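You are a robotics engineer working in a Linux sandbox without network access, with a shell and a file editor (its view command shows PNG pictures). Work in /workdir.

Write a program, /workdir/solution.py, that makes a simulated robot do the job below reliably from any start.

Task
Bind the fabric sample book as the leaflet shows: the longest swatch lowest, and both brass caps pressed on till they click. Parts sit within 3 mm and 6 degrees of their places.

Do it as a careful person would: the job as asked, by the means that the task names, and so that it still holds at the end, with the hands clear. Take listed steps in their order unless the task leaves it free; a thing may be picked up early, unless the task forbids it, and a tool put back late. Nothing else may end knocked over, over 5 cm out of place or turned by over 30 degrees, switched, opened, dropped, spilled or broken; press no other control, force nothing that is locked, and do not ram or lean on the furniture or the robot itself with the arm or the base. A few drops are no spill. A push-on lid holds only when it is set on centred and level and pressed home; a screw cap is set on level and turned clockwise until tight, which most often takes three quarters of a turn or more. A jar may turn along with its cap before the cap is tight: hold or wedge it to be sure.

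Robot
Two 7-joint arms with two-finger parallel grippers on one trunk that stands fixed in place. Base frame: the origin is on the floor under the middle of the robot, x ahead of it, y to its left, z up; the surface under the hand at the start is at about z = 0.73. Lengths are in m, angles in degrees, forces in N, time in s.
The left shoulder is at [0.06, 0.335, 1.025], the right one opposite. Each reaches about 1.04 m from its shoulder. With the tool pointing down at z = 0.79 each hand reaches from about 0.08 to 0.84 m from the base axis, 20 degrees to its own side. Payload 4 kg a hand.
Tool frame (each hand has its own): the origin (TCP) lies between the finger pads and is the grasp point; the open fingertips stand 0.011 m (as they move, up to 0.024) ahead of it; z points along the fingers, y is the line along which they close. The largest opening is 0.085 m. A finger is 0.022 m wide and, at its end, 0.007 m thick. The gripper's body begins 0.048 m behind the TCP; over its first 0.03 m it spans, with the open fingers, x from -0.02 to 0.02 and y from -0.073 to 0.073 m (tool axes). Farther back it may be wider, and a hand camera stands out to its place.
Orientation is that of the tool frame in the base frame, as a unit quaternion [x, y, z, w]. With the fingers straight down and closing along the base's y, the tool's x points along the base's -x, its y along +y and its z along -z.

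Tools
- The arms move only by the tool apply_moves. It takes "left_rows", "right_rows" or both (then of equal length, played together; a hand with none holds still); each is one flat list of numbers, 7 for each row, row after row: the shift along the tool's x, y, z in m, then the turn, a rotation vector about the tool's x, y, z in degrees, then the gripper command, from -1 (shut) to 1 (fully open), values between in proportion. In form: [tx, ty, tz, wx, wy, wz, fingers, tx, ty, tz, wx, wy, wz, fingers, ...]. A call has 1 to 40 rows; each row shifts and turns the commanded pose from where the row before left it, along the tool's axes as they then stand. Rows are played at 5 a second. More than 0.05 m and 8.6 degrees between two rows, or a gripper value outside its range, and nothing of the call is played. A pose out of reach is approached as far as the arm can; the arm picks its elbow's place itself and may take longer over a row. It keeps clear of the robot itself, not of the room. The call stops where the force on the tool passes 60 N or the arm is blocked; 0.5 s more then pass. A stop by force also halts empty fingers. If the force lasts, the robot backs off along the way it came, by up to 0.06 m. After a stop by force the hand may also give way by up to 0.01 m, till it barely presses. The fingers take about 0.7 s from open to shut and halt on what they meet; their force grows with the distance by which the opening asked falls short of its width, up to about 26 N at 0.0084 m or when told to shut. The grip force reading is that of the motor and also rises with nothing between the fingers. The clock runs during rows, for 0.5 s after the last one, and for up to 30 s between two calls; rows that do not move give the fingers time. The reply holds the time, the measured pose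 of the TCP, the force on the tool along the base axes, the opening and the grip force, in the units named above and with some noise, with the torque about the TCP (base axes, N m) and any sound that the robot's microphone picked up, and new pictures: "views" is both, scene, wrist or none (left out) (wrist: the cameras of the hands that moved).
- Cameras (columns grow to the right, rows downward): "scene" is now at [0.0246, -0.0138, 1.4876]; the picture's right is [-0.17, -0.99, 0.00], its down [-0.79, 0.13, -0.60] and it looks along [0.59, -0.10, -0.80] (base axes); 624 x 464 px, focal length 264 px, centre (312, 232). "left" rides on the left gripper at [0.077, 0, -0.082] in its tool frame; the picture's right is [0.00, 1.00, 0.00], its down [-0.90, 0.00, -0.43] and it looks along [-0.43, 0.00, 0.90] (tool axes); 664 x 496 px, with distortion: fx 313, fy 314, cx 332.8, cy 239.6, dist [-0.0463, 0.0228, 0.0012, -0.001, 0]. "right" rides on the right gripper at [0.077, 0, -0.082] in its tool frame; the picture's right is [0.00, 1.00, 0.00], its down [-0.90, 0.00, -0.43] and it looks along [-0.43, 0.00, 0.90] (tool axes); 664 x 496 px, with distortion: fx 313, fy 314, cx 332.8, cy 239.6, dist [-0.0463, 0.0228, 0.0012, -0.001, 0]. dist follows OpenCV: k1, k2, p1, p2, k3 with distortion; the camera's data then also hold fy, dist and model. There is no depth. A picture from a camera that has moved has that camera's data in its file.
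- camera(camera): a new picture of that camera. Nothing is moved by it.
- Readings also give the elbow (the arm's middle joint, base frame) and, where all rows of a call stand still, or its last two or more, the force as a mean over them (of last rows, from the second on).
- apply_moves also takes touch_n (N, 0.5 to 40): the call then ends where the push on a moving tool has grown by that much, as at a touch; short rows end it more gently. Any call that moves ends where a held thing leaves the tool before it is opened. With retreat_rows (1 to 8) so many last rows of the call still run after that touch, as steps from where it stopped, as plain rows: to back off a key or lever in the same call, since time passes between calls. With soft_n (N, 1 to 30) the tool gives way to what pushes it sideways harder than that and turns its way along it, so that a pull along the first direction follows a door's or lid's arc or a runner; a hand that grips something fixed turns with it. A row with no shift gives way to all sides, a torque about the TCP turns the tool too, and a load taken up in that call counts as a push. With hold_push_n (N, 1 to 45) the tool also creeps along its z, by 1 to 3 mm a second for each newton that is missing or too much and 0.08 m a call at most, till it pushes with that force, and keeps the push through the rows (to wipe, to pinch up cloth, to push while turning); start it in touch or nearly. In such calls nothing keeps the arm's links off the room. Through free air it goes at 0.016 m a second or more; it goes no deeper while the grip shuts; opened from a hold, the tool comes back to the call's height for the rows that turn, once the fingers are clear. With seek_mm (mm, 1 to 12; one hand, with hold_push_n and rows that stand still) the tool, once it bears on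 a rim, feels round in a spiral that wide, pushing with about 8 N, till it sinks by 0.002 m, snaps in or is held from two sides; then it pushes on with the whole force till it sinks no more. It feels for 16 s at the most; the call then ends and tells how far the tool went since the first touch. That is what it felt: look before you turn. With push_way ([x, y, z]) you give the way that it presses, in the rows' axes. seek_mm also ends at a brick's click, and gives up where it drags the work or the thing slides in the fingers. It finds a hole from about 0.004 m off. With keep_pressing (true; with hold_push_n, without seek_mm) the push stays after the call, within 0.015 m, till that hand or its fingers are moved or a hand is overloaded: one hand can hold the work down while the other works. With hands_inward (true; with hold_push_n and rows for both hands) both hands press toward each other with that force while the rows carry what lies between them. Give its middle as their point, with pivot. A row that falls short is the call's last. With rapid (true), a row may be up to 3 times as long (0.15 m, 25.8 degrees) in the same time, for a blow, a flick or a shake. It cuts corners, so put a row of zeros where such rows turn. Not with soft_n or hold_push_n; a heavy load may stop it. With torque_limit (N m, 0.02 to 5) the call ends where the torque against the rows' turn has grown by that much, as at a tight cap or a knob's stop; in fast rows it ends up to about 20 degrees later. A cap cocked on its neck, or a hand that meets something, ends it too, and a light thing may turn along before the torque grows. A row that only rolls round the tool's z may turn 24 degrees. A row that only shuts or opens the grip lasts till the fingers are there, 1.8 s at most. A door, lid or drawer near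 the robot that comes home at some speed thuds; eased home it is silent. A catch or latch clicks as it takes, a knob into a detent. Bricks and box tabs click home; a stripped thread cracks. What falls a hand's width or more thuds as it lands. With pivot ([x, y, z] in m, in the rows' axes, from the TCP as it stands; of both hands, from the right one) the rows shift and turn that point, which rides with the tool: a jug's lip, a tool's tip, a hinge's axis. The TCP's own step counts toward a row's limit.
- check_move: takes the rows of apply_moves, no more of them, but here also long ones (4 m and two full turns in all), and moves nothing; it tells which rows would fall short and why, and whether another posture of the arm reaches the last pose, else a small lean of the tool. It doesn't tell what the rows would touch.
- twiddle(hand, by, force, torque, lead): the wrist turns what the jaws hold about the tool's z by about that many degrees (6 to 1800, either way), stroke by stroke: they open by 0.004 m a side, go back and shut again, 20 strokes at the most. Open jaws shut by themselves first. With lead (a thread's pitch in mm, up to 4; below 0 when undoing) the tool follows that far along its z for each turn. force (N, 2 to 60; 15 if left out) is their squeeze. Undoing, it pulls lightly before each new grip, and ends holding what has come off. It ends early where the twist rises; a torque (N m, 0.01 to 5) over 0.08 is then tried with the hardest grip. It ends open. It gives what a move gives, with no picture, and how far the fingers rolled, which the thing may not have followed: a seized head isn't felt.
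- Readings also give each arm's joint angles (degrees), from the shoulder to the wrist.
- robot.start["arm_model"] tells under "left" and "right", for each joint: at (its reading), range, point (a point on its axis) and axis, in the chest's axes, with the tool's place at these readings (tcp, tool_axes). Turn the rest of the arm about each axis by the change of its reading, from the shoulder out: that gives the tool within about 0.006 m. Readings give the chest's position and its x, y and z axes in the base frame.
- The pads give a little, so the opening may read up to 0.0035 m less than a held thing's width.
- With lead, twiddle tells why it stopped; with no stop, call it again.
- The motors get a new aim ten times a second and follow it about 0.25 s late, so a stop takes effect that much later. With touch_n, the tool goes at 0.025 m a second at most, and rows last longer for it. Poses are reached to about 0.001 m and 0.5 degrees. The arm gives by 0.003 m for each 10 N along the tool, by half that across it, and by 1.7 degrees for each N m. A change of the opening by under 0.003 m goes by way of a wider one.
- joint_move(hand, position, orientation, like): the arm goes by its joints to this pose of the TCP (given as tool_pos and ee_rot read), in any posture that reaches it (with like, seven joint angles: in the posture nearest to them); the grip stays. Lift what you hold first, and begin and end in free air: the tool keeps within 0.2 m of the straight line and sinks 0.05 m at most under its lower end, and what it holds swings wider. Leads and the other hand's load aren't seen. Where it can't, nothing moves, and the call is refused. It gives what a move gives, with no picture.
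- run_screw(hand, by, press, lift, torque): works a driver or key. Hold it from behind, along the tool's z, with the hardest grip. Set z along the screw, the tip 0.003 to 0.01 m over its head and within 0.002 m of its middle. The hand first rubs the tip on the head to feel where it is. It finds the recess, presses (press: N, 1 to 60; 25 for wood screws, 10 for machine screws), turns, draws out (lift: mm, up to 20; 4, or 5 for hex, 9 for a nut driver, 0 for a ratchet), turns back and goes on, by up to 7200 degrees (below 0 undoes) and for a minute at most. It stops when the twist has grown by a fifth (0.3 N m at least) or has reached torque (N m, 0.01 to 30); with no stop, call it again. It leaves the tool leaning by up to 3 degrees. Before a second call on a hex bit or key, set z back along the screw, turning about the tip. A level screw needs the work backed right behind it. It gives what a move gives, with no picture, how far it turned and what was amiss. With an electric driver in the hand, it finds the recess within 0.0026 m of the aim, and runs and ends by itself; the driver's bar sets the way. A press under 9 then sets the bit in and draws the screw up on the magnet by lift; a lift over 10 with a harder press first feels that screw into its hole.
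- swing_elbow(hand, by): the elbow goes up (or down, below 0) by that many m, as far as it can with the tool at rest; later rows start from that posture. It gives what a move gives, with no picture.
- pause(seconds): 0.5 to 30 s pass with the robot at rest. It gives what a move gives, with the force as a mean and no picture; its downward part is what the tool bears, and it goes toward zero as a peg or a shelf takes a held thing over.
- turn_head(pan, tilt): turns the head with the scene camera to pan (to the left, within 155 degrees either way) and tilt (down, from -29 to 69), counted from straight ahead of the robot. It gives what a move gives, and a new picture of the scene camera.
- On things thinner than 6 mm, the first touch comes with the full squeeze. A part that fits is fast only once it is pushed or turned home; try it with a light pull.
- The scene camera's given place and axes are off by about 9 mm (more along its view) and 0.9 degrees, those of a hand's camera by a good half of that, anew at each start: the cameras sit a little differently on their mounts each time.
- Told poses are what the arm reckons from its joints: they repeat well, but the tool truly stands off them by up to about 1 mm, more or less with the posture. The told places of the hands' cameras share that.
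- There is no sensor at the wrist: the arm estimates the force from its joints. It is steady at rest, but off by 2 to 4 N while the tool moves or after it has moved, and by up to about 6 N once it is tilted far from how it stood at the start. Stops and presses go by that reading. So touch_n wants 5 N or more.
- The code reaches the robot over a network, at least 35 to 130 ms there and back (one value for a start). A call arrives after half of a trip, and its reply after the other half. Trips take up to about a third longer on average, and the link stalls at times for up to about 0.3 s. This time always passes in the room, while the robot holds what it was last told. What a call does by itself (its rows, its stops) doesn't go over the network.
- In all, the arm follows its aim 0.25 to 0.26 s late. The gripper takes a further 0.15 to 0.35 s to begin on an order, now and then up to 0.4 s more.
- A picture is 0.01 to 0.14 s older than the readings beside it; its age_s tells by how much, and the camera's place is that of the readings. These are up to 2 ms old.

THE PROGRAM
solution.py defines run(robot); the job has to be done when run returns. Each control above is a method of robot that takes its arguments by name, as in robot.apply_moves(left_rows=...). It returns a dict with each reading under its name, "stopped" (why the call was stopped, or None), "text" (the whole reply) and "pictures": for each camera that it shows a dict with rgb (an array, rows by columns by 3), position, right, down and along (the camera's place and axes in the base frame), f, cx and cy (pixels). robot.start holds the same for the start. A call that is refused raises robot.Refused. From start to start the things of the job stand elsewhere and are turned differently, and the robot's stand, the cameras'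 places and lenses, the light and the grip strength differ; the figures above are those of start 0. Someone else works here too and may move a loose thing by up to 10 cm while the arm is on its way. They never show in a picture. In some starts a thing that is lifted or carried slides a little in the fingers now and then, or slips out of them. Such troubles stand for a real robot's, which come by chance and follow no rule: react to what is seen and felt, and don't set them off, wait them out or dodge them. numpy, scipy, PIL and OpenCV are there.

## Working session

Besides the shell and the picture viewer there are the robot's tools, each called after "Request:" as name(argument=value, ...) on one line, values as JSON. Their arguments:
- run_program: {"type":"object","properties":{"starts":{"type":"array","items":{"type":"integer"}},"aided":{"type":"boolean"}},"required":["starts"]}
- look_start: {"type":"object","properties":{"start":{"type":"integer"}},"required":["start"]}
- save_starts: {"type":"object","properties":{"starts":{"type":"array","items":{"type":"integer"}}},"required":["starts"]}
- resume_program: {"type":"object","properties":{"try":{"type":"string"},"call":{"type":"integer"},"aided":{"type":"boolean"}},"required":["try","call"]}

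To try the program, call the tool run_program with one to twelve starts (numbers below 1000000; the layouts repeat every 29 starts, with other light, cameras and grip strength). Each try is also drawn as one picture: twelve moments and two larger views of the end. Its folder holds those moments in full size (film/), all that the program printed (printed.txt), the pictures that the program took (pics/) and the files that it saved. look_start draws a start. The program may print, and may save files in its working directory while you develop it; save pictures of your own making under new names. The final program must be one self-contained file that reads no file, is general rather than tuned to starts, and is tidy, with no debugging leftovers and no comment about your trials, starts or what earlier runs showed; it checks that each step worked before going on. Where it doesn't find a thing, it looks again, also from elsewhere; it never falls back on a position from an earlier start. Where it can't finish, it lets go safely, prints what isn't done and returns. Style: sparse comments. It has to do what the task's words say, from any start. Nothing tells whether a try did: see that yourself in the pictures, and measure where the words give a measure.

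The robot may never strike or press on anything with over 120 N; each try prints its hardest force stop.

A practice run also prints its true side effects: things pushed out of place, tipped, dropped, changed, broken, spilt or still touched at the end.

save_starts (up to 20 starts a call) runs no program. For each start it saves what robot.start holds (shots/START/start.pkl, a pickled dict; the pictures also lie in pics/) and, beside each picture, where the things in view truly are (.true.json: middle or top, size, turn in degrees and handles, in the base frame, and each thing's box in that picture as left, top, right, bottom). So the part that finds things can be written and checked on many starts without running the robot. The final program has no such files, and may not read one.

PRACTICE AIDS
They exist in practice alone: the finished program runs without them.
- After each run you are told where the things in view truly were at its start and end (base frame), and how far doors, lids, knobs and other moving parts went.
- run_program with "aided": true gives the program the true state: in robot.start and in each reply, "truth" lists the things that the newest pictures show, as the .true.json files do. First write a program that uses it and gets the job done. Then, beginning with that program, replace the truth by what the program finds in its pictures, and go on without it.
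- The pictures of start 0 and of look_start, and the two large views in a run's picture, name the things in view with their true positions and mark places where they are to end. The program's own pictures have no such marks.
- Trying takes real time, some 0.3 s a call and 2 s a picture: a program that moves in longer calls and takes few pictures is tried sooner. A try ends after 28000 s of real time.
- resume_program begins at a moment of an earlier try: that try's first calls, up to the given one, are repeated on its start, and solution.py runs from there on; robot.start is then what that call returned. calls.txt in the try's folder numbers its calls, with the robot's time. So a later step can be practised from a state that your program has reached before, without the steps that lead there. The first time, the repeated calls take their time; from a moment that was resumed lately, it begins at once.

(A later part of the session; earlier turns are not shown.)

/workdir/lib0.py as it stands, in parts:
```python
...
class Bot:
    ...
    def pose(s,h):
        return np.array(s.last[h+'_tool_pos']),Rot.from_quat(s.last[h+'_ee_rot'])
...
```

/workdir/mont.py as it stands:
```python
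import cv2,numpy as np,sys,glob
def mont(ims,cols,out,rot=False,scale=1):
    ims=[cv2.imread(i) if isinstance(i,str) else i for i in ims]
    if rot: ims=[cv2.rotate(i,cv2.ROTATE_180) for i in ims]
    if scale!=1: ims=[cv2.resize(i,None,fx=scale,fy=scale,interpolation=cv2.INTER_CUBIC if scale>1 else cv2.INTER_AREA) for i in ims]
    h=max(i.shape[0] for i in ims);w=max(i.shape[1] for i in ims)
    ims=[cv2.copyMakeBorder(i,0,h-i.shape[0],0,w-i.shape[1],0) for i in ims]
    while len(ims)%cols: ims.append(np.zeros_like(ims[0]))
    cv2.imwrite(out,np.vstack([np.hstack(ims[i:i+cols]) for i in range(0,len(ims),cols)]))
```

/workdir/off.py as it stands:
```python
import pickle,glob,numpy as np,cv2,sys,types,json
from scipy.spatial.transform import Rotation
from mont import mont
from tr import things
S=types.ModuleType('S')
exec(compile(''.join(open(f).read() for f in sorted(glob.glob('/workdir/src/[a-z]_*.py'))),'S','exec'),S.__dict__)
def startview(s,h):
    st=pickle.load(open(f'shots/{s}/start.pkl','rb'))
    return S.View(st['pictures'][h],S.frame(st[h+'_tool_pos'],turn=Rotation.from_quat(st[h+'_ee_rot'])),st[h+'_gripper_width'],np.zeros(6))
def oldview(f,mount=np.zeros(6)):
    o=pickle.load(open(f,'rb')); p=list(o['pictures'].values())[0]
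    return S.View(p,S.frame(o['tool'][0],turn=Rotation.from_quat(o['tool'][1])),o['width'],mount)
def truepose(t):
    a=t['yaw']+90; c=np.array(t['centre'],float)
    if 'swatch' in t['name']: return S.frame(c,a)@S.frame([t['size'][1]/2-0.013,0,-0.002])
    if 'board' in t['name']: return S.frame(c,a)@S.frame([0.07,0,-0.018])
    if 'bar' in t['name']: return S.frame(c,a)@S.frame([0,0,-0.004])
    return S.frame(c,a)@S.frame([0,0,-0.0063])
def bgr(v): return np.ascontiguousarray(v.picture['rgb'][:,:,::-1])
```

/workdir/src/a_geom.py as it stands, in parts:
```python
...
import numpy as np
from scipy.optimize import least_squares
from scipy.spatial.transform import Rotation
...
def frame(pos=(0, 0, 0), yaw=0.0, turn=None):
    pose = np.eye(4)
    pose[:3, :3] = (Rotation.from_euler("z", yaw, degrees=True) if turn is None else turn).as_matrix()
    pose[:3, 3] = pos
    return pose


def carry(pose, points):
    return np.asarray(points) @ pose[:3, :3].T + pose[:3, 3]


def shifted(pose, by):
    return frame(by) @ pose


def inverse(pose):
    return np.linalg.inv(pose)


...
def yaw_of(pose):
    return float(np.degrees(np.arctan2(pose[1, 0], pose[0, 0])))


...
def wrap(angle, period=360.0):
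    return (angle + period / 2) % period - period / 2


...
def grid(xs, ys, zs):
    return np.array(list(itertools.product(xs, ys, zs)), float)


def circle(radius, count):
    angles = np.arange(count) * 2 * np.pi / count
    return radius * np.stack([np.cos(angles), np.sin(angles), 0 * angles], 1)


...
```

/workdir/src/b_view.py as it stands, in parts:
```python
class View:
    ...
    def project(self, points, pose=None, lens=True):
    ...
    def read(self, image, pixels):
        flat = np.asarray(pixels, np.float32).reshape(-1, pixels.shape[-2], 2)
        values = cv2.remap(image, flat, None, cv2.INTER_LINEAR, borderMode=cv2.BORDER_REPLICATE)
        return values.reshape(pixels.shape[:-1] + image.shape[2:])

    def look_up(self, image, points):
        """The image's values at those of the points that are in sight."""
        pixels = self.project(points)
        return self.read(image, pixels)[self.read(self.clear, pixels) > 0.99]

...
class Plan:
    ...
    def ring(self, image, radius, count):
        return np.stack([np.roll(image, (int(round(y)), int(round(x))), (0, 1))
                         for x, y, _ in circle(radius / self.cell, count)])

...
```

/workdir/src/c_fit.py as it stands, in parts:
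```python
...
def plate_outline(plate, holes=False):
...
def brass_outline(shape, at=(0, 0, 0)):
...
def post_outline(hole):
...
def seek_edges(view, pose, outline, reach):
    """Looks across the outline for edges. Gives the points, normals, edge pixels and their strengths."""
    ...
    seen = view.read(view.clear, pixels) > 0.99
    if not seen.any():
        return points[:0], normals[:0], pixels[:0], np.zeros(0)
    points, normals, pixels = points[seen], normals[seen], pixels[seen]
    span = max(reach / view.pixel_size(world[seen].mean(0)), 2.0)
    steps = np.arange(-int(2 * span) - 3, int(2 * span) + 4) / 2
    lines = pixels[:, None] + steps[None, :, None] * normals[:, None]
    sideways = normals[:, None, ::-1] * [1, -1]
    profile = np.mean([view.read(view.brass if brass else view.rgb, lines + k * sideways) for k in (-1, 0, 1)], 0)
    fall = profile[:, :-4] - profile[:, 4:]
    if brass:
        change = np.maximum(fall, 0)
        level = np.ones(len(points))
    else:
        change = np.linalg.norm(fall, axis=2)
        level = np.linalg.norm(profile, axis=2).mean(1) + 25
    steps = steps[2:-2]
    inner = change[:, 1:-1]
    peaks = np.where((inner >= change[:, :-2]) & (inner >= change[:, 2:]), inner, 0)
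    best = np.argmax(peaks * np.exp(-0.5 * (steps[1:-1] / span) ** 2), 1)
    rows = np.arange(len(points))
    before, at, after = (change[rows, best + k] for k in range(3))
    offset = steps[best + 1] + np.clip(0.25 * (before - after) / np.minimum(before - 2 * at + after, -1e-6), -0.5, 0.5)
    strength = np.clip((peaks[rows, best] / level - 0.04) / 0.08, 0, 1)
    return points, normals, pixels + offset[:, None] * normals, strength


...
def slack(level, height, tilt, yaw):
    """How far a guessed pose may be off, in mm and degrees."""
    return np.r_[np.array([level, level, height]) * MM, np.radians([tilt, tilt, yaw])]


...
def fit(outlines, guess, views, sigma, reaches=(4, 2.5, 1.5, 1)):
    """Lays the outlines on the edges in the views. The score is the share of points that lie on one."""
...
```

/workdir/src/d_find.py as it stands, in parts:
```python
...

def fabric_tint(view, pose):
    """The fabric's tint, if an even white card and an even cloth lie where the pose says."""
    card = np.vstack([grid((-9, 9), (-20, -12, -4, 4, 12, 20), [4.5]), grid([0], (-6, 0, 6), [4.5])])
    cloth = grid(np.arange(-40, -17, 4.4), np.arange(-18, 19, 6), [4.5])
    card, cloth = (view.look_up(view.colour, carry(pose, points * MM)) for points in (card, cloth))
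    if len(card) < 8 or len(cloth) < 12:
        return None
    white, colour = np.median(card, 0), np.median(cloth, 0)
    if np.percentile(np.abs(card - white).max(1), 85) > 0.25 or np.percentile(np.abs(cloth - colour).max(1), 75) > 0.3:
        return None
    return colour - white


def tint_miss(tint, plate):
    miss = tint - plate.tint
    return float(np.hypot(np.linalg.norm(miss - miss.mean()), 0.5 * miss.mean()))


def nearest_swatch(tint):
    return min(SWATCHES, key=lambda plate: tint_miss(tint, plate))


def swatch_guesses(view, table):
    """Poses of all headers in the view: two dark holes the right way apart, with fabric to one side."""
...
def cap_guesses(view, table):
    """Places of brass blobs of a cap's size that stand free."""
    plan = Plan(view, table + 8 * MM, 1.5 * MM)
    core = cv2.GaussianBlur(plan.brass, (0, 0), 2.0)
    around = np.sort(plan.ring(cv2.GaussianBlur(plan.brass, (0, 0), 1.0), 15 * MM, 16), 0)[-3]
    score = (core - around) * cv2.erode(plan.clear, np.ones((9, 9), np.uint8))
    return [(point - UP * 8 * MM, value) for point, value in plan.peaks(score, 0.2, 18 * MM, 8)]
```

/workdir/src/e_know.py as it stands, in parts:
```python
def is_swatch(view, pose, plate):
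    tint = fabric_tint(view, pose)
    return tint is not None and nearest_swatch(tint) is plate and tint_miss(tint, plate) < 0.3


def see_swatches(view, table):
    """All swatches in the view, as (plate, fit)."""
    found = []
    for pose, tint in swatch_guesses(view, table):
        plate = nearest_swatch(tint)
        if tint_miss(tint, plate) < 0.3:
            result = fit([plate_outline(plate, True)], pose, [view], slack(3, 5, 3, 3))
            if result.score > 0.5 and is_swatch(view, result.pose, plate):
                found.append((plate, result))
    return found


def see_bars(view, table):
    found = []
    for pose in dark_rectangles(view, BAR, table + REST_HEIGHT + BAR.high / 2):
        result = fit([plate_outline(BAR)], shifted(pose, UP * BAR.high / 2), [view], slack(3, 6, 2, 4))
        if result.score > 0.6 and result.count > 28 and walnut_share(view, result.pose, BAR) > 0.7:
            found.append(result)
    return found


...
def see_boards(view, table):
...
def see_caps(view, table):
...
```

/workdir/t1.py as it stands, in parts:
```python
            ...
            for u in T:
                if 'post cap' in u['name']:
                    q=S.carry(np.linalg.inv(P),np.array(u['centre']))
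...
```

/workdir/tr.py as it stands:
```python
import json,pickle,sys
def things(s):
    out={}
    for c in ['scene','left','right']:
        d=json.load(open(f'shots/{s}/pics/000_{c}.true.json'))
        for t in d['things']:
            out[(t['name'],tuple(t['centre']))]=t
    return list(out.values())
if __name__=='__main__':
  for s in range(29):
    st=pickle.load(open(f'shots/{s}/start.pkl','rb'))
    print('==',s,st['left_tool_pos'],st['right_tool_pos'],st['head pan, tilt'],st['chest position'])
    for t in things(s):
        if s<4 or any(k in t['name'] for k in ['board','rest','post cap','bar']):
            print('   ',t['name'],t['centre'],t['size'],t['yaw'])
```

View /workdir/v/a.png

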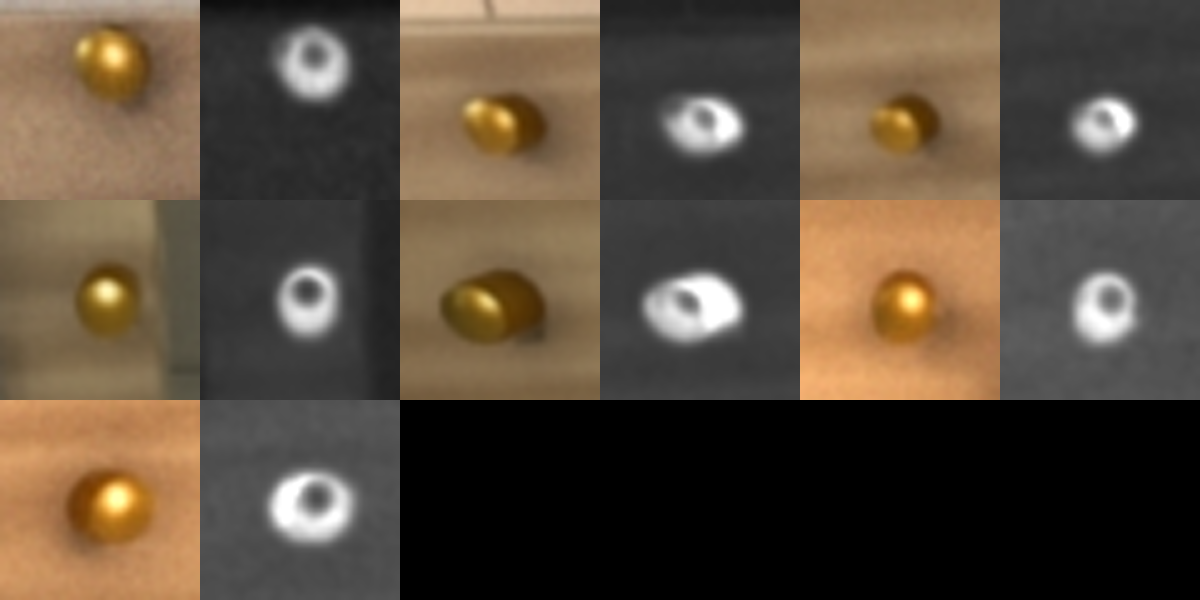

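```bash
cd /workdir && cat >> off.py <<'E'
def overlay(v,pose,outlines,centre=None,half=30,scale=8,reach=1.5,img=None):
    im=bgr(v) if img is None else img
    c=v.project(pose[:3,3]) if centre is None else v.project(np.array(centre))
    M=np.array([[scale,0,(half-c[0])*scale],[0,scale,(half-c[1])*scale]],float)
    out=cv2.warpAffine(im,M,(2*half*scale,2*half*scale),flags=cv2.INTER_CUBIC)
    for o in outlines:
        pts,n,e,st=S.seek_edges(v,pose,o,reach*0.001)
        if not len(pts): continue
        for a,b,s in zip(v.project(S.carry(pose,pts)),e,st):
            cv2.circle(out,tuple(np.round(M@[*a,1]).astype(int)),2,(0,255,0),-1)
            if s>0.25: cv2.circle(out,tuple(np.round(M@[*b,1]).astype(int)),1,(0,0,255),-1)
    return out
E
cat > t4.py <<'E'
from off import *
ims=[]
cal=pickle.load(open('cal0r.pkl','rb'))[:6]
o=[S.brass_outline(S.CAP_SHAPE)]
for f,P in [('runs/008_start0/right_0.pkl',[0.514,-0.276,0.73]),('runs/008_start0/right_1.pkl',[0.514,-0.276,0.73]),('runs/008_start0/right_2.pkl',[0.737,-0.064,0.80])]:
    v=oldview(f,cal)
    r=S.fit(o,S.frame(P),[v],S.slack(3,0.5,1,1)); print(r.pose[:3,3],r.score,r.count)
    ims.append(overlay(v,r.pose,o,r.pose[:3,3]+[0,0,0.006],40,5))
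    ims.append(overlay(v,r.pose,o,r.pose[:3,3]+[0,0,0.006],40,5,img=cv2.cvtColor(np.clip(v.brass*150,0,255).astype(np.uint8),cv2.COLOR_GRAY2BGR)))
v=startview(9,'left'); r=S.fit(o,S.frame([0.536,-0.104,0.73]),[v],S.slack(3,0.5,1,1))
ims.append(overlay(v,r.pose,o,r.pose[:3,3]+[0,0,0.006],20,10))
ims.append(overlay(v,r.pose,o,r.pose[:3,3]+[0,0,0.006],20,10,img=cv2.cvtColor(np.clip(v.brass*150,0,255).astype(np.uint8),cv2.COLOR_GRAY2BGR)))
mont(ims,4,'v/a.png')
E
python t4.py
```

```text
[ 0.51318704 -0.27683291  0.73001778] 0.71875 32
[ 0.51302282 -0.27668548  0.73004805] 0.7391304347826086 23
[ 0.73544003 -0.06503664  0.80005028] 0.782608695652174 23
```

View /workdir/v/a.png

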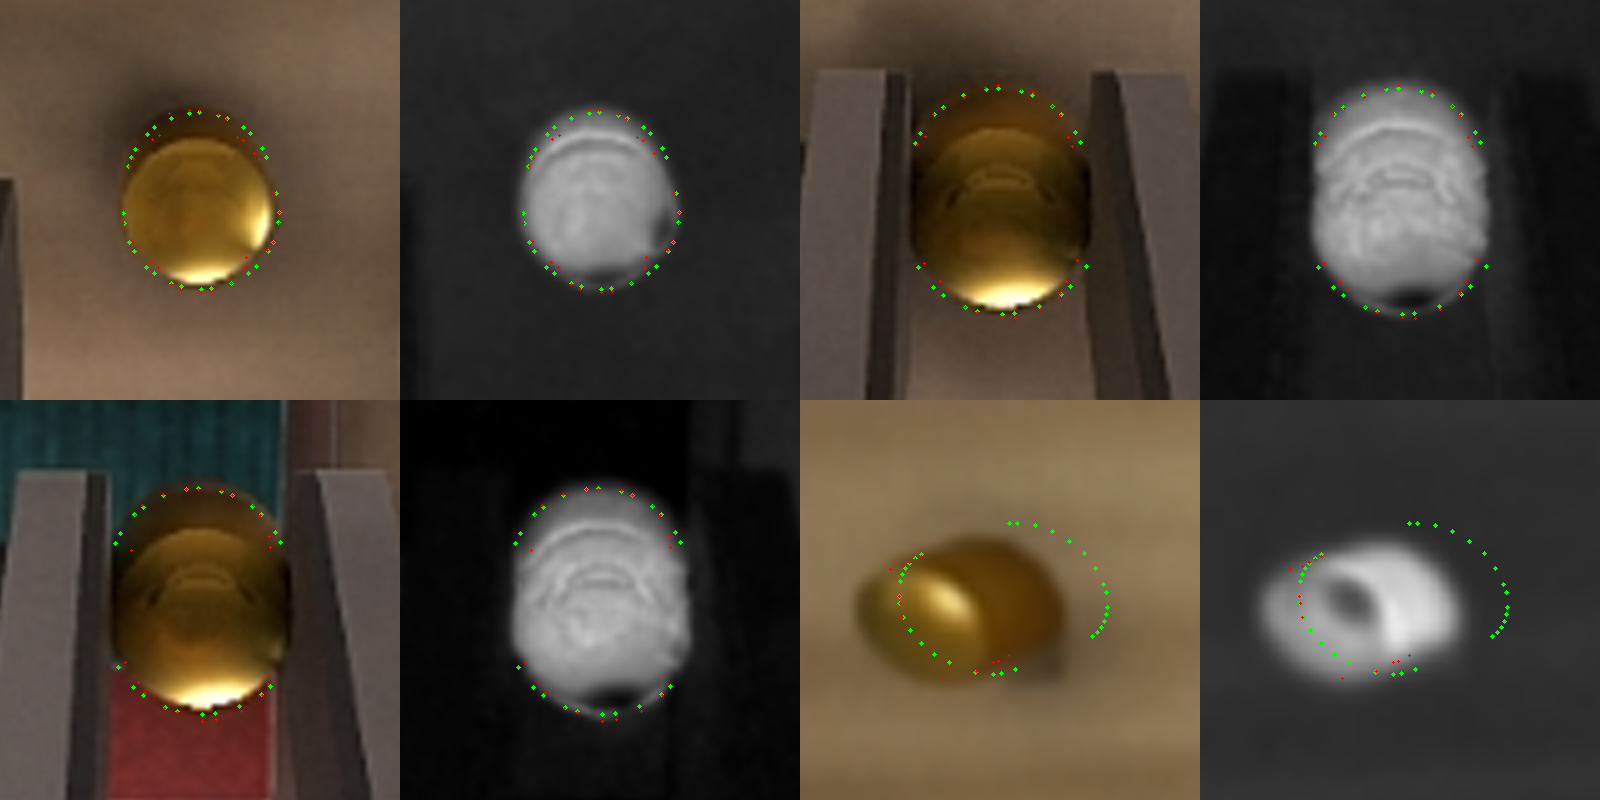

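```bash
cd /workdir && python - <<'E'
import re
p='src/c_fit.py'; s=open(p).read()
s=s.replace("""    fall = profile[:, :-4] - profile[:, 4:]
    if brass:
        change = np.maximum(fall, 0)
        level = np.ones(len(points))
    else:
        change = np.linalg.norm(fall, axis=2)
""","""    if brass:
        # Highlights and reflections make edges inside the brass; only the outermost one is kept.
        profile = np.maximum.accumulate(profile[:, ::-1], 1)[:, ::-1]
        profile = np.minimum(profile, profile[:, -1:] + 0.7)
        change = profile[:, :-4] - profile[:, 4:]
        level = np.ones(len(points))
    else:
        change = np.linalg.norm(profile[:, :-4] - profile[:, 4:], axis=2)
""")
open(p,'w').write(s)
p='src/d_find.py'; s=open(p).read()
s=s.replace("""    core = cv2.GaussianBlur(plan.brass, (0, 0), 2.0)
    around = np.sort(plan.ring(cv2.GaussianBlur(plan.brass, (0, 0), 1.0), 15 * MM, 16), 0)[-3]
    score = (core - around) * cv2.erode(plan.clear, np.ones((9, 9), np.uint8))
""","""    filled = cv2.morphologyEx(plan.brass, cv2.MORPH_CLOSE, np.ones((5, 5), np.uint8))
    core = cv2.GaussianBlur(np.minimum(filled, np.median(plan.brass) + 0.7), (0, 0), 3.0)
    around = np.sort(plan.ring(cv2.GaussianBlur(plan.brass, (0, 0), 1.0), 15 * MM, 16), 0)[-4]
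    score = (core - around) * cv2.erode(plan.clear, np.ones((9, 9), np.uint8))
""")
open(p,'w').write(s)
p='src/e_know.py'; s=open(p).read()
s=s.replace("tint_miss(tint, plate) < 0.3","tint_miss(tint, plate) < 0.2")
open(p,'w').write(s)
E
cat > t3.py <<'E'
from off import *
import time
from collections import Counter
C=Counter(); t0=time.time(); sc={}; FA=[]; MI=[]
K=sys.argv[1].split(',')
for s in range(29):
    T=things(s)
    for h in ('left','right'):
        v=startview(s,h); F=[]
        if 'sw' in K: F+=[(p.name.split()[0],f) for p,f in S.see_swatches(v,0.73)]
        if 'bar' in K: F+=[('bar',f) for f in S.see_bars(v,0.73)]
        if 'board' in K: F+=[('board',f) for f in S.see_boards(v,0.73)]
        if 'post cap' in K: F+=[('post cap',f) for f in S.see_caps(v,0.73)]
        used=set()
        for t in T:
            k=t['name'].split()[0] if 'swatch' in t['name'] else ([x for x in('bar','board','post cap') if x in t['name']] or [None])[0]
            if k is None or not(k in K or ('swatch' in t['name'] and 'sw' in K)): continue
            P=truepose(t); per={'bar':180,'post cap':1}.get(k,360)
            m=[i for i,(n,f) in enumerate(F) if n==k and np.linalg.norm((f.pose-P)[:2,3])<0.025 and abs(S.wrap(S.yaw_of(f.pose)-S.yaw_of(P),per))<15]
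            box={'board':S.grid((-.158,.018),(-.035,.035),[0,0.05]),'bar':S.grid((-.014,.014),(-.03,.03),[0]),'post cap':S.grid((-.014,.014),(-.014,.014),[0])}.get(k,S.grid((-0.04,0.013),(-.03,.03),[0]))
            vis=len(v.look_up(v.brass,S.carry(P,box)))==len(box)
            C[k,'vis']+=vis
            if m: used|=set(m); C[k,'ok']+=1; sc.setdefault(k,[]).append(F[m[0]][1].score)
            elif vis: MI.append((s,h,k,v.project(P[:3,3]).astype(int)))
        for i,(n,f) in enumerate(F):
            if i not in used: FA.append((s,h,n,v.project(f.pose[:3,3]).astype(int),round(f.score,2)))
print(dict(C),time.time()-t0)
for k,a in sc.items(): print(k,np.round(np.percentile(a,[0,10,50]),2),end=' ')
print('\nmiss',len(MI),'false',len(FA))
ims=[]
for tag,L in (('M',MI),('F',FA)):
  for e in L[:20]:
    im=cv2.copyMakeBorder(bgr(startview(e[0],e[1])),60,60,60,60,0); u,w=np.clip(e[3],0,[663,495])+60
    c=cv2.resize(im[w-50:w+50,u-50:u+50],None,fx=2,fy=2); cv2.putText(c,f'{tag} {e[0]}{e[1][0]} {e[2]} {e[4] if tag=="F" else ""}',(2,14),0,0.5,(0,255,0),1); ims.append(c)
if ims: mont(ims,8,'v/a.png')
E
python t3.py 'sw,post cap'
```

```text
{('blue', 'vis'): 28, ('yellow', 'vis'): 42, ('yellow', 'ok'): 39, ('green', 'vis'): 43, ('green', 'ok'): 44, ('pink', 'vis'): 56, ('pink', 'ok'): 57, ('grey', 'vis'): 43, ('grey', 'ok'): 48, ('red', 'vis'): 43, ('red', 'ok'): 43, ('teal', 'vis'): 47, ('teal', 'ok'): 49, ('post cap', 'vis'): 95, ('post cap', 'ok'): 21, ('blue', 'ok'): 31} 11.308850288391113
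yellow [0.73 0.82 0.95] green [0.63 0.73 0.93] pink [0.72 0.84 0.95] grey [0.73 0.82 0.9 ] red [0.71 0.76 0.89] teal [0.77 0.8  0.89] post cap [0.62 0.62 0.69] blue [0.64 0.81 0.91] 
miss 82 false 69
```

View /workdir/v/a.png

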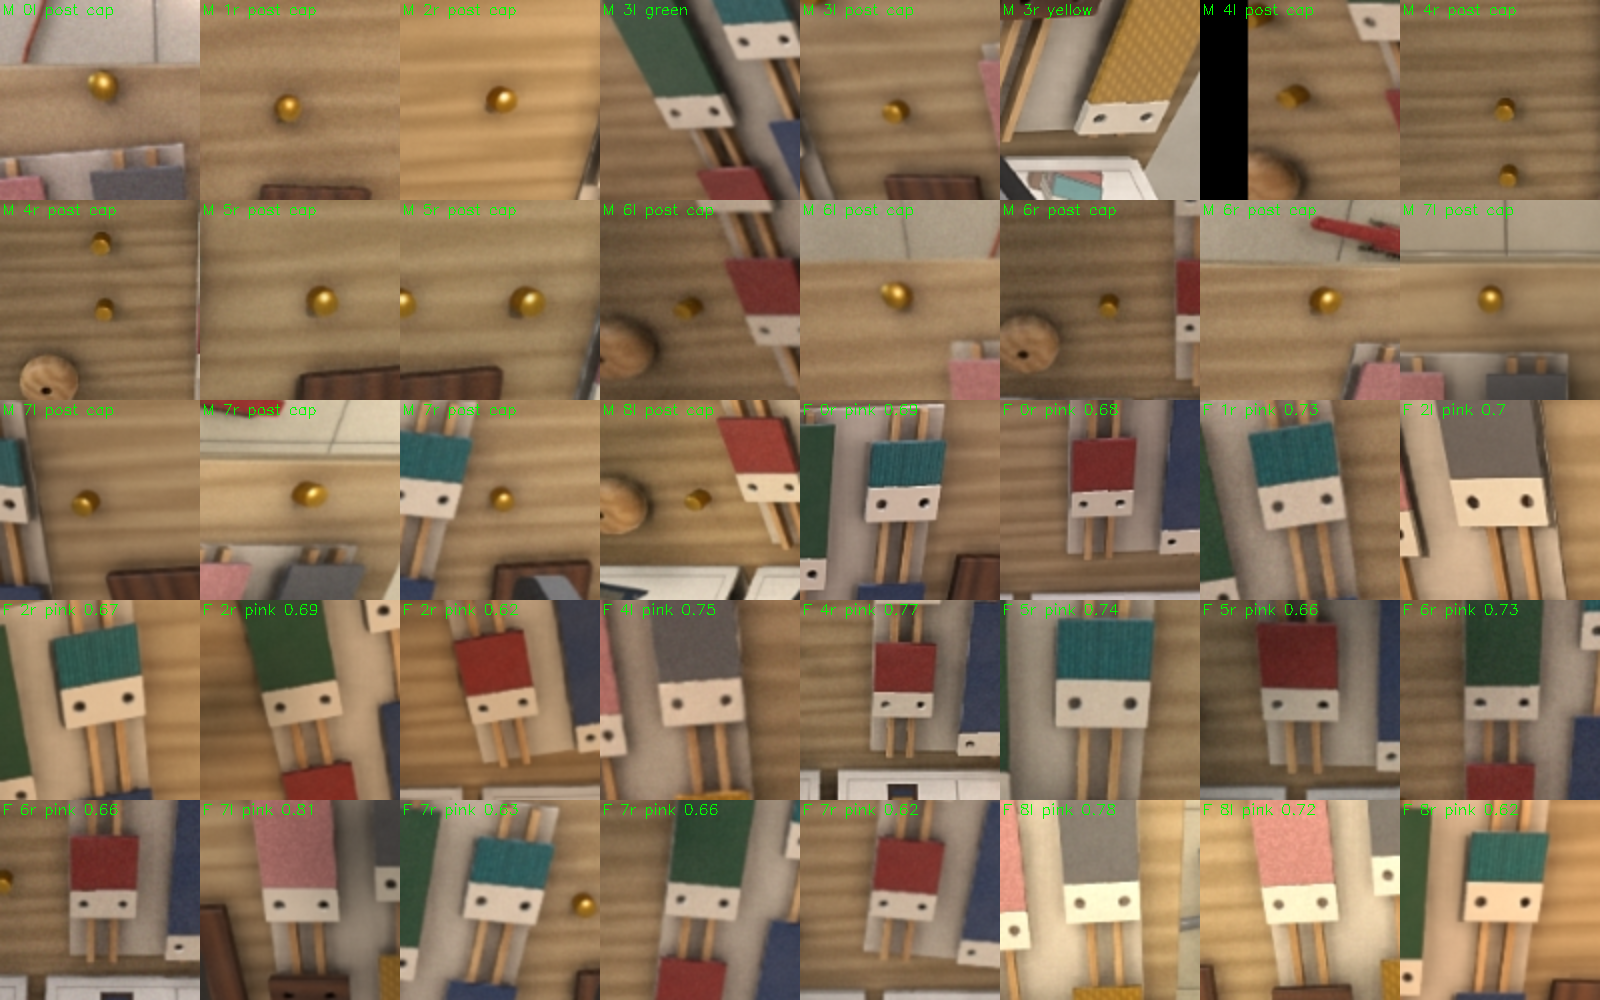

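```bash
cd /workdir && cat > t4.py <<'E'
from off import *
ims=[]
o=[S.brass_outline(S.CAP_SHAPE)]
for s,h in [(0,'left'),(1,'right'),(4,'right'),(9,'left'),(11,'right'),(7,'right')]:
    v=startview(s,h)
    for p,x in S.cap_guesses(v,0.73)[:2]:
        r=S.fit(o,S.frame(p),[v],S.slack(3,0.5,1,1)); print(s,h,round(x,2),np.round((r.pose[:3,3]-p)*1000,1),r.score,r.count)
        ims.append(overlay(v,r.pose,o,p+[0,0,0.006],16,8,reach=1))
        ims.append(overlay(v,r.pose,o,p+[0,0,0.006],16,8,reach=1,img=cv2.cvtColor(np.clip(v.brass*150,0,255).astype(np.uint8),cv2.COLOR_GRAY2BGR)))
mont(ims,6,'v/a.png')
E
python t4.py
```

```text
0 left 0.4 [ 0.1  1.1 -0. ] 0.53125 32
1 right 0.47 [-4.7 -0.7 -0.1] 0.40625 32
1 right 0.4 [-0.3 -0.8 -0. ] 0.5625 32
4 right 0.47 [ 0.2 -0.4  0. ] 0.53125 32
4 right 0.46 [1.6 0.1 0. ] 0.5 32
9 left 0.43 [ 0.5 -3.1  0.1] 0.5625 32
9 left 0.41 [-0.4  1.1 -0. ] 0.46875 32
11 right 0.43 [-0.1 -0.8 -0. ] 0.53125 32
11 right 0.38 [-0.6 -1.  -0. ] 0.53125 32
7 right 0.44 [-0.3 -0.1 -0. ] 0.53125 32
7 right 0.44 [1.1 0.7 0. ] 0.46875 32
```

View /workdir/v/a.png

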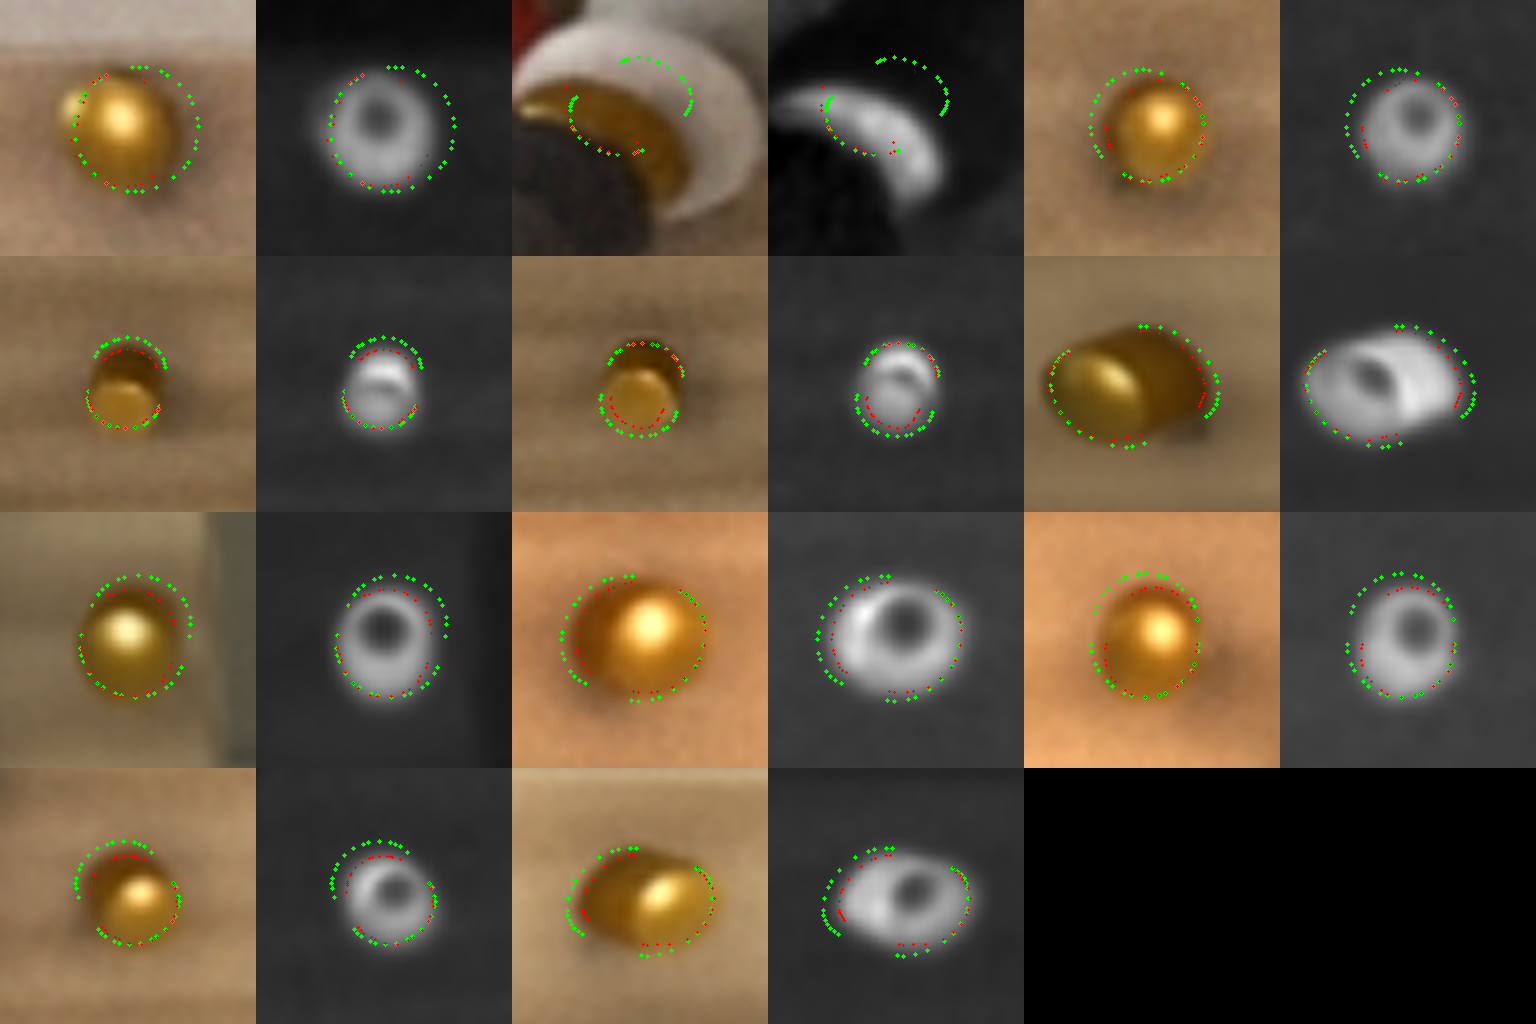

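```bash
cd /workdir && python - <<'E'
p='src/c_fit.py'; s=open(p).read()
a=s.index("    profile = np.mean([view.read(view.brass if brass"); b=s.index("    steps = steps[2:-2]")
s=s[:a]+"""    profile = np.mean([view.read(view.rgb, lines + k * sideways) for k in (-1, 0, 1)], 0)
    change = np.linalg.norm(profile[:, :-4] - profile[:, 4:], axis=2)
    level = np.linalg.norm(profile, axis=2).mean(1) + 25
    if brass:
        # Highlights make edges inside the brass; only those where the brass ends are kept.
        inside = np.maximum.accumulate(view.read(view.brass, lines)[:, ::-1], 1)[:, ::-1]
        inside = np.minimum(inside, inside[:, -1:] + 0.6)
        change *= np.clip(maximum_filter1d(inside[:, :-4] - inside[:, 4:], 3) / 0.2, 0, 1)
"""+s[b:]
open(p,'w').write(s)
p='src/a_geom.py'; s=open(p).read()
s=s.replace("from scipy.optimize","from scipy.ndimage import maximum_filter1d\nfrom scipy.optimize")
open(p,'w').write(s)
E
cat >> t4.py <<'E'
cal=pickle.load(open('cal0r.pkl','rb'))[:6]
for f,P in [('runs/008_start0/right_0.pkl',[0.514,-0.276,0.73]),('runs/008_start0/right_1.pkl',[0.514,-0.276,0.73]),('runs/008_start0/right_2.pkl',[0.737,-0.064,0.80])]:
    v=oldview(f,cal)
    r=S.fit(o,S.frame(P),[v],S.slack(3,0.5,1,1)); print(r.pose[:3,3],r.score,r.count)
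    ims.append(overlay(v,r.pose,o,r.pose[:3,3]+[0,0,0.006],32,4))
mont(ims[:-3:2]+ims[-3:],5,'v/a.png',scale=1.2)
E
python t4.py
```

```text
0 left 0.4 [ 0.1 -0.8  0. ] 0.90625 32
1 right 0.47 [2.4 0.9 0. ] 0.125 32
1 right 0.4 [ 0.6  0.  -0. ] 0.71875 32
4 right 0.47 [ 1.6 -1.1  0. ] 0.90625 32
4 right 0.46 [ 0.7  0.2 -0. ] 1.0 32
9 left 0.43 [ 0.9 -1.6  0. ] 0.46875 32
9 left 0.41 [ 0.6  0.  -0. ] 0.96875 32
11 right 0.43 [-0.1  0.2 -0. ] 0.96875 32
11 right 0.38 [ 0.6 -0.1 -0. ] 0.78125 32
7 right 0.44 [1.2 1.1 0. ] 1.0 32
7 right 0.44 [0.9 2.  0. ] 1.0 32
[ 0.51388727 -0.27648557  0.72995945] 0.9375 32
[ 0.51356519 -0.2765325   0.72997286] 0.8695652173913043 23
[ 0.73606007 -0.0651016   0.80004493] 1.0 23
```

View /workdir/v/a.png

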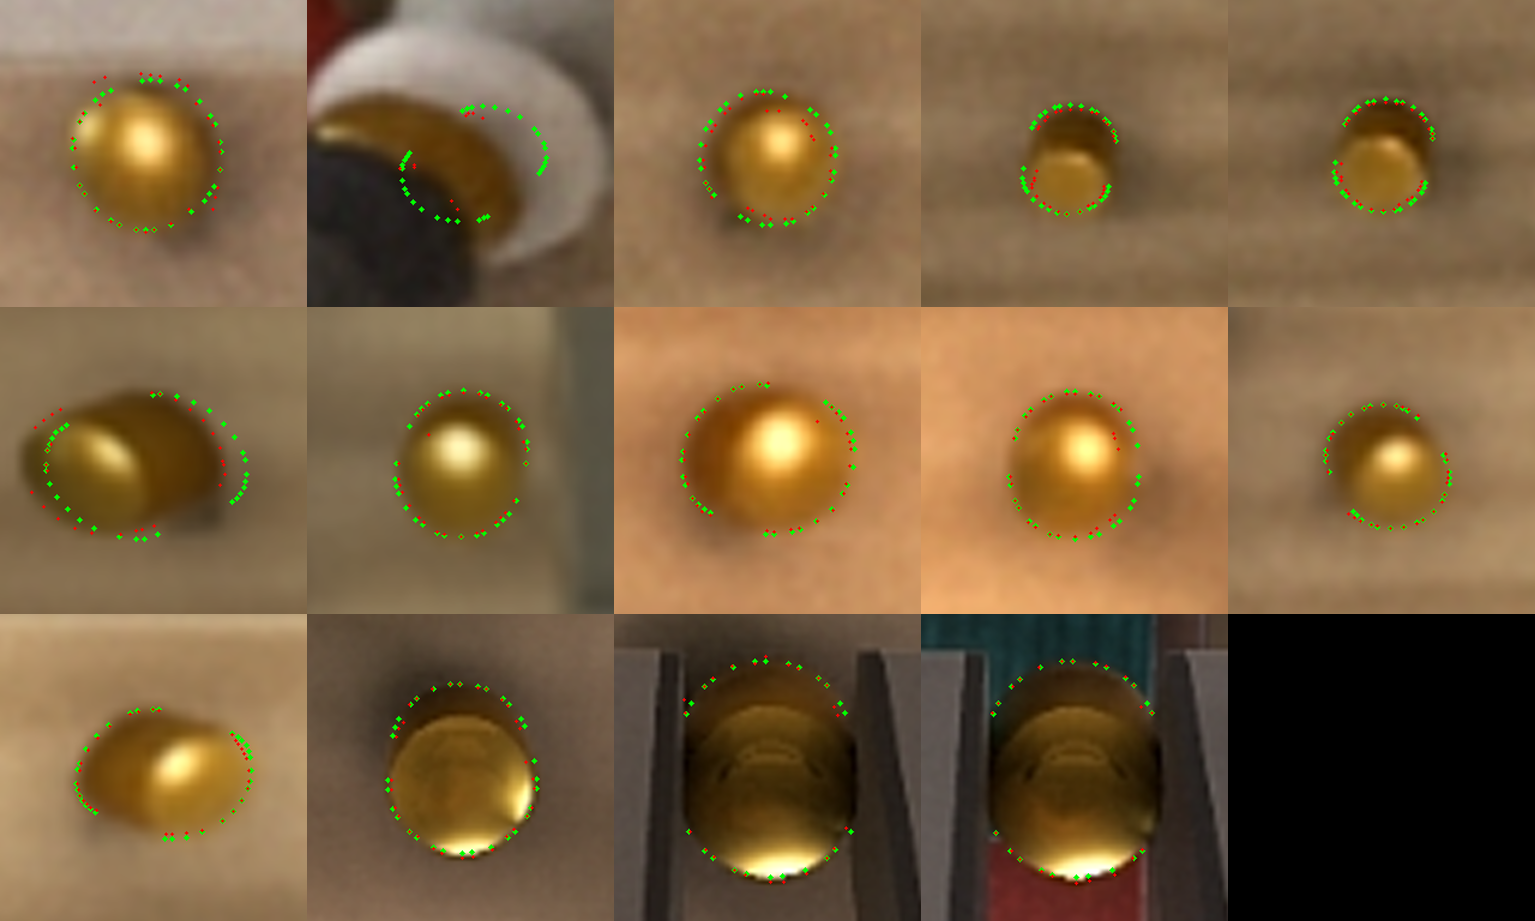

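```bash
cd /workdir && python - <<'E'
p='src/c_fit.py'; s=open(p).read()
s=s.replace("""        change *= np.clip(maximum_filter1d(inside[:, :-4] - inside[:, 4:], 3) / 0.2, 0, 1)
""","""        fall = inside[:, :-4] - inside[:, 4:]
        change = fall * level[:, None] if reach > 2 * MM else change * np.clip(maximum_filter1d(fall, 3) / 0.2, 0, 1)
""")
open(p,'w').write(s)
p='src/e_know.py'; s=open(p).read()
a=s.index("def see_swatches"); b=s.index("def see_bars")
s=s[:a]+'''def see_swatches(view, table):
    """All swatches in the view, as (plate, fit)."""
    found = []
    for pose, tint in swatch_guesses(view, table):
        plate = nearest_swatch(tint)
        if tint_miss(tint, plate) < 0.25:
            result = fit([plate_outline(plate, True)], pose, [view], slack(3, 5, 3, 3))
            if result.score > 0.5 and is_swatch(view, result.pose, plate):
                found.append((plate, result))
    return found


'''+s[b:]
open(p,'w').write(s)
p='src/d_find.py'; s=open(p).read()
a=s.index("def fabric_tint"); b=s.index("def tint_miss")
s=s[:a]+'''def fabric_tint(view, pose):
    """The fabric's tint, if an even white card and an even cloth lie where the pose says."""
    card = np.vstack([grid((-9, 9), (-20, -12, -4, 4, 12, 20), [4.5]), grid([0], (-6, 0, 6), [4.5])])
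    card = view.look_up(view.colour, carry(pose, card * MM))
    stripes = [view.look_up(view.colour, carry(pose, grid(np.arange(-40, -17, 2.2), [y], [4.5]) * MM))
               for y in range(-18, 19, 3)]
    cloth = np.array([np.median(stripe, 0) for stripe in stripes if len(stripe) > 3])
    if len(card) < 8 or len(cloth) < 5:
        return None
    white, colour = np.median(card, 0), np.median(cloth, 0)
    uneven = np.percentile(np.ptp(cloth - colour, axis=1), 85)
    if np.percentile(np.abs(card - white).max(1), 85) > 0.25 or uneven > 0.15:
        return None
    return colour - white


'''+s[b:]
open(p,'w').write(s)
E
python t3.py 'sw,post cap'
cat > t5.py <<'E'
from off import *
cal=pickle.load(open('cal0r.pkl','rb'))[:6]
ims=[]
np.set_printoptions(precision=1,suppress=True)
def d(P): return (P[:3,3]*1000).round(1), Rotation.from_matrix(P[:3,:3]).as_euler('ZYX',degrees=True).round(1)
B=S.frame([0.762,-0.049,0.742],0)
for i,pl in enumerate(S.SWATCHES):
    n=pl.name.split()[0]
    if n not in('blue','green','red','teal'): continue
    v0,v1,v2,v3,v5,v6=[oldview(f'runs/007_start0/{n}_{k}.pkl',cal) for k in (0,1,2,3,5,6)]
    f=[f for p,f in S.see_swatches(v0,0.73) if p is pl][0]
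    o=[S.plate_outline(pl,True)]
    print(n,'pre',*d(f.pose),round(f.score,2))
    f1=S.fit(o,f.pose,[v1],S.slack(3,3,3,3)); print('  grip',*d(f1.pose),round(f1.score,2))
    H=S.inverse(v1.tool)@f1.pose
    for v,t in((v2,'hover'),(v3,'over'),(v5,'down')):
        g=S.fit(o,v.tool@H,[v],S.slack(3,3,5,2)); print('  ',t,*d(g.pose),round(g.score,2),g.count,'rel',*d(S.inverse(v.tool@H)@g.pose))
        if t=='hover':
            ob=[S.plate_outline(S.BOARD)]; op=[S.post_outline(h) for h in S.HOLES]
            for oo,tt in((ob,'board'),(op,'posts')):
                b=S.fit(oo,B,[v],S.slack(3,1,0.3,2)); print('     ',tt,*d(b.pose),round(b.score,2),b.count)
            ims.append(overlay(v,b.pose,ob+op,b.pose[:3,3]+[0,0,0.03],100,2)); ims.append(overlay(v,g.pose,o,None,100,2))
    g=S.fit(o,S.shifted(B,[0,0,0.0045*i]),[v6],S.slack(3,4,4,3)); print('   seated',*d(g.pose),round(g.score,2),g.count,742+4.5*i)
    ims.append(overlay(v6,g.pose,o,None,100,2))
mont(ims,3,'v/b.png')
E
python t5.py
```

```text
{('blue', 'vis'): 28, ('yellow', 'vis'): 42, ('yellow', 'ok'): 39, ('green', 'vis'): 43, ('green', 'ok'): 44, ('pink', 'vis'): 56, ('pink', 'ok'): 57, ('grey', 'vis'): 43, ('grey', 'ok'): 48, ('red', 'vis'): 43, ('red', 'ok'): 43, ('teal', 'vis'): 47, ('teal', 'ok'): 49, ('post cap', 'vis'): 95, ('post cap', 'ok'): 91, ('blue', 'ok'): 31} 12.467522144317627
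yellow [0.73 0.82 0.95] green [0.63 0.73 0.93] pink [0.72 0.84 0.95] grey [0.73 0.82 0.9 ] red [0.71 0.76 0.89] teal [0.77 0.8  0.89] post cap [0.62 0.84 0.94] blue [0.64 0.81 0.91] 
miss 15 false 10
blue pre [ 770.4 -127.   741.9] [ 2.3 -1.3 -0.1] 1.0
  grip [ 770.3 -126.3  742.4] [ 2.5 -1.4  1. ] 1.0
   hover [731.8 -47.6 801. ] [ 0.6 -1.5  1.2] 1.0 83 rel [-0.2  0.1  0.3] [0.  0.1 0.4]
      board [764.  -47.8 742.3] [-0.4  0.  -0. ] 0.35 97
      posts [761.8 -48.3 743.3] [-0.2 -0.  -0. ] 1.0 39
   over [761.1 -48.  795.4] [ 0.6 -1.5  1.1] 1.0 82 rel [0.  0.3 0.4] [ 0.1 -0.1  0.4]
   down [762.3 -46.9 746.6] [ 0.7 -2.5  0.9] 0.86 83 rel [0.1 0.8 0.4] [ 0.1 -0.9  0. ]
   seated [762.  -47.7 742.7] [ 0.5 -0.7 -0.2] 0.71 128 742.0
green pre [ 614.2 -209.   741.7] [ 2.1 -0.4  0.1] 1.0
  grip [ 614.4 -210.4  742.8] [ 1.6 -1.9 -0.9] 1.0
   hover [731.4 -48.5 800.7] [-0.4 -1.5 -1.6] 1.0 91 rel [-0.1 -0.1 -0.8] [ 0.1  0.4 -0.8]
      board [758.9 -46.9 742.2] [-0.2  0.  -0. ] 0.42 97
      posts [762.3 -47.7 743. ] [ 0.1  0.  -0. ] 0.95 38
   over [761.9 -49.5 795.1] [-0.4 -1.7 -1.5] 0.97 91 rel [0.1 0.2 0.2] [ 0.1  0.2 -0.7]
   down [762.  -48.5 754. ] [-0.6 -1.6 -1. ] 0.8 90 rel [ 0.1  0.1 -0. ] [-0.1  0.4 -0.3]
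   seated [762.1 -48.4 752. ] [-0.2 -0.9 -0.2] 0.7 128 751.0
red pre [ 728.8 -204.7  742. ] [ 2.1 -1.5 -0. ] 1.0
  grip [ 729.  -205.1  742.4] [ 2.  -1.3 -0.7] 0.99
   hover [731.1 -49.4 801.1] [-0.3  0.9  1.2] 0.89 103 rel [-0.3  0.3  0.4] [-0.4  2.4  2. ]
      board [762.1 -47.2 741. ] [ 0.4 -0.3  0.1] 0.72 97
      posts [762.2 -49.1 743.4] [-0.3  0.  -0. ] 0.97 38
   over [760.6 -49.5 794.7] [ 0.1 -1.4 -0.8] 0.99 104 rel [-0.2  0.3  0.1] [-0.1  0.1  0. ]
   down [762.1 -48.7 766.9] [ 0.7 -1.9 -1.7] 0.86 105 rel [0.4 0.4 0.2] [ 0.5 -0.3 -1. ]
   seated [761.6 -49.1 765.3] [-0.2 -0.3  0.6] 0.8 122 764.5
teal pre [ 557.6 -135.2  742. ] [ 2.1 -2.8  0.5] 0.98
  grip [ 558.1 -136.9  743.4] [ 3.1 -2.1 -3.2] 1.0
   hover [732.3 -49.3 801.9] [ 1.  -2.9 -3.9] 1.0 93 rel [ 0.1  0.1 -0.1] [-0.  -0.3 -0.5]
      board [762.1 -48.9 741. ] [-0.3 -0.1  0.1] 0.71 98
      posts [761.5 -49.  743.1] [-0.5 -0.  -0. ] 0.92 38
   over [762.3 -49.4 795.5] [ 1.1 -2.6 -3.8] 1.0 93 rel [0.3 0.2 0.2] [ 0.1 -0.5 -0.5]
   down [762.7 -49.  776.1] [ 0.7 -7.3 -5.1] 0.9 93 rel [ 0.3 -0.1  3.7] [-0.5 -5.  -1.9]
   seated [762.1 -49.6 769.7] [-0.6 -0.4 -0.2] 0.78 110 769.0
```

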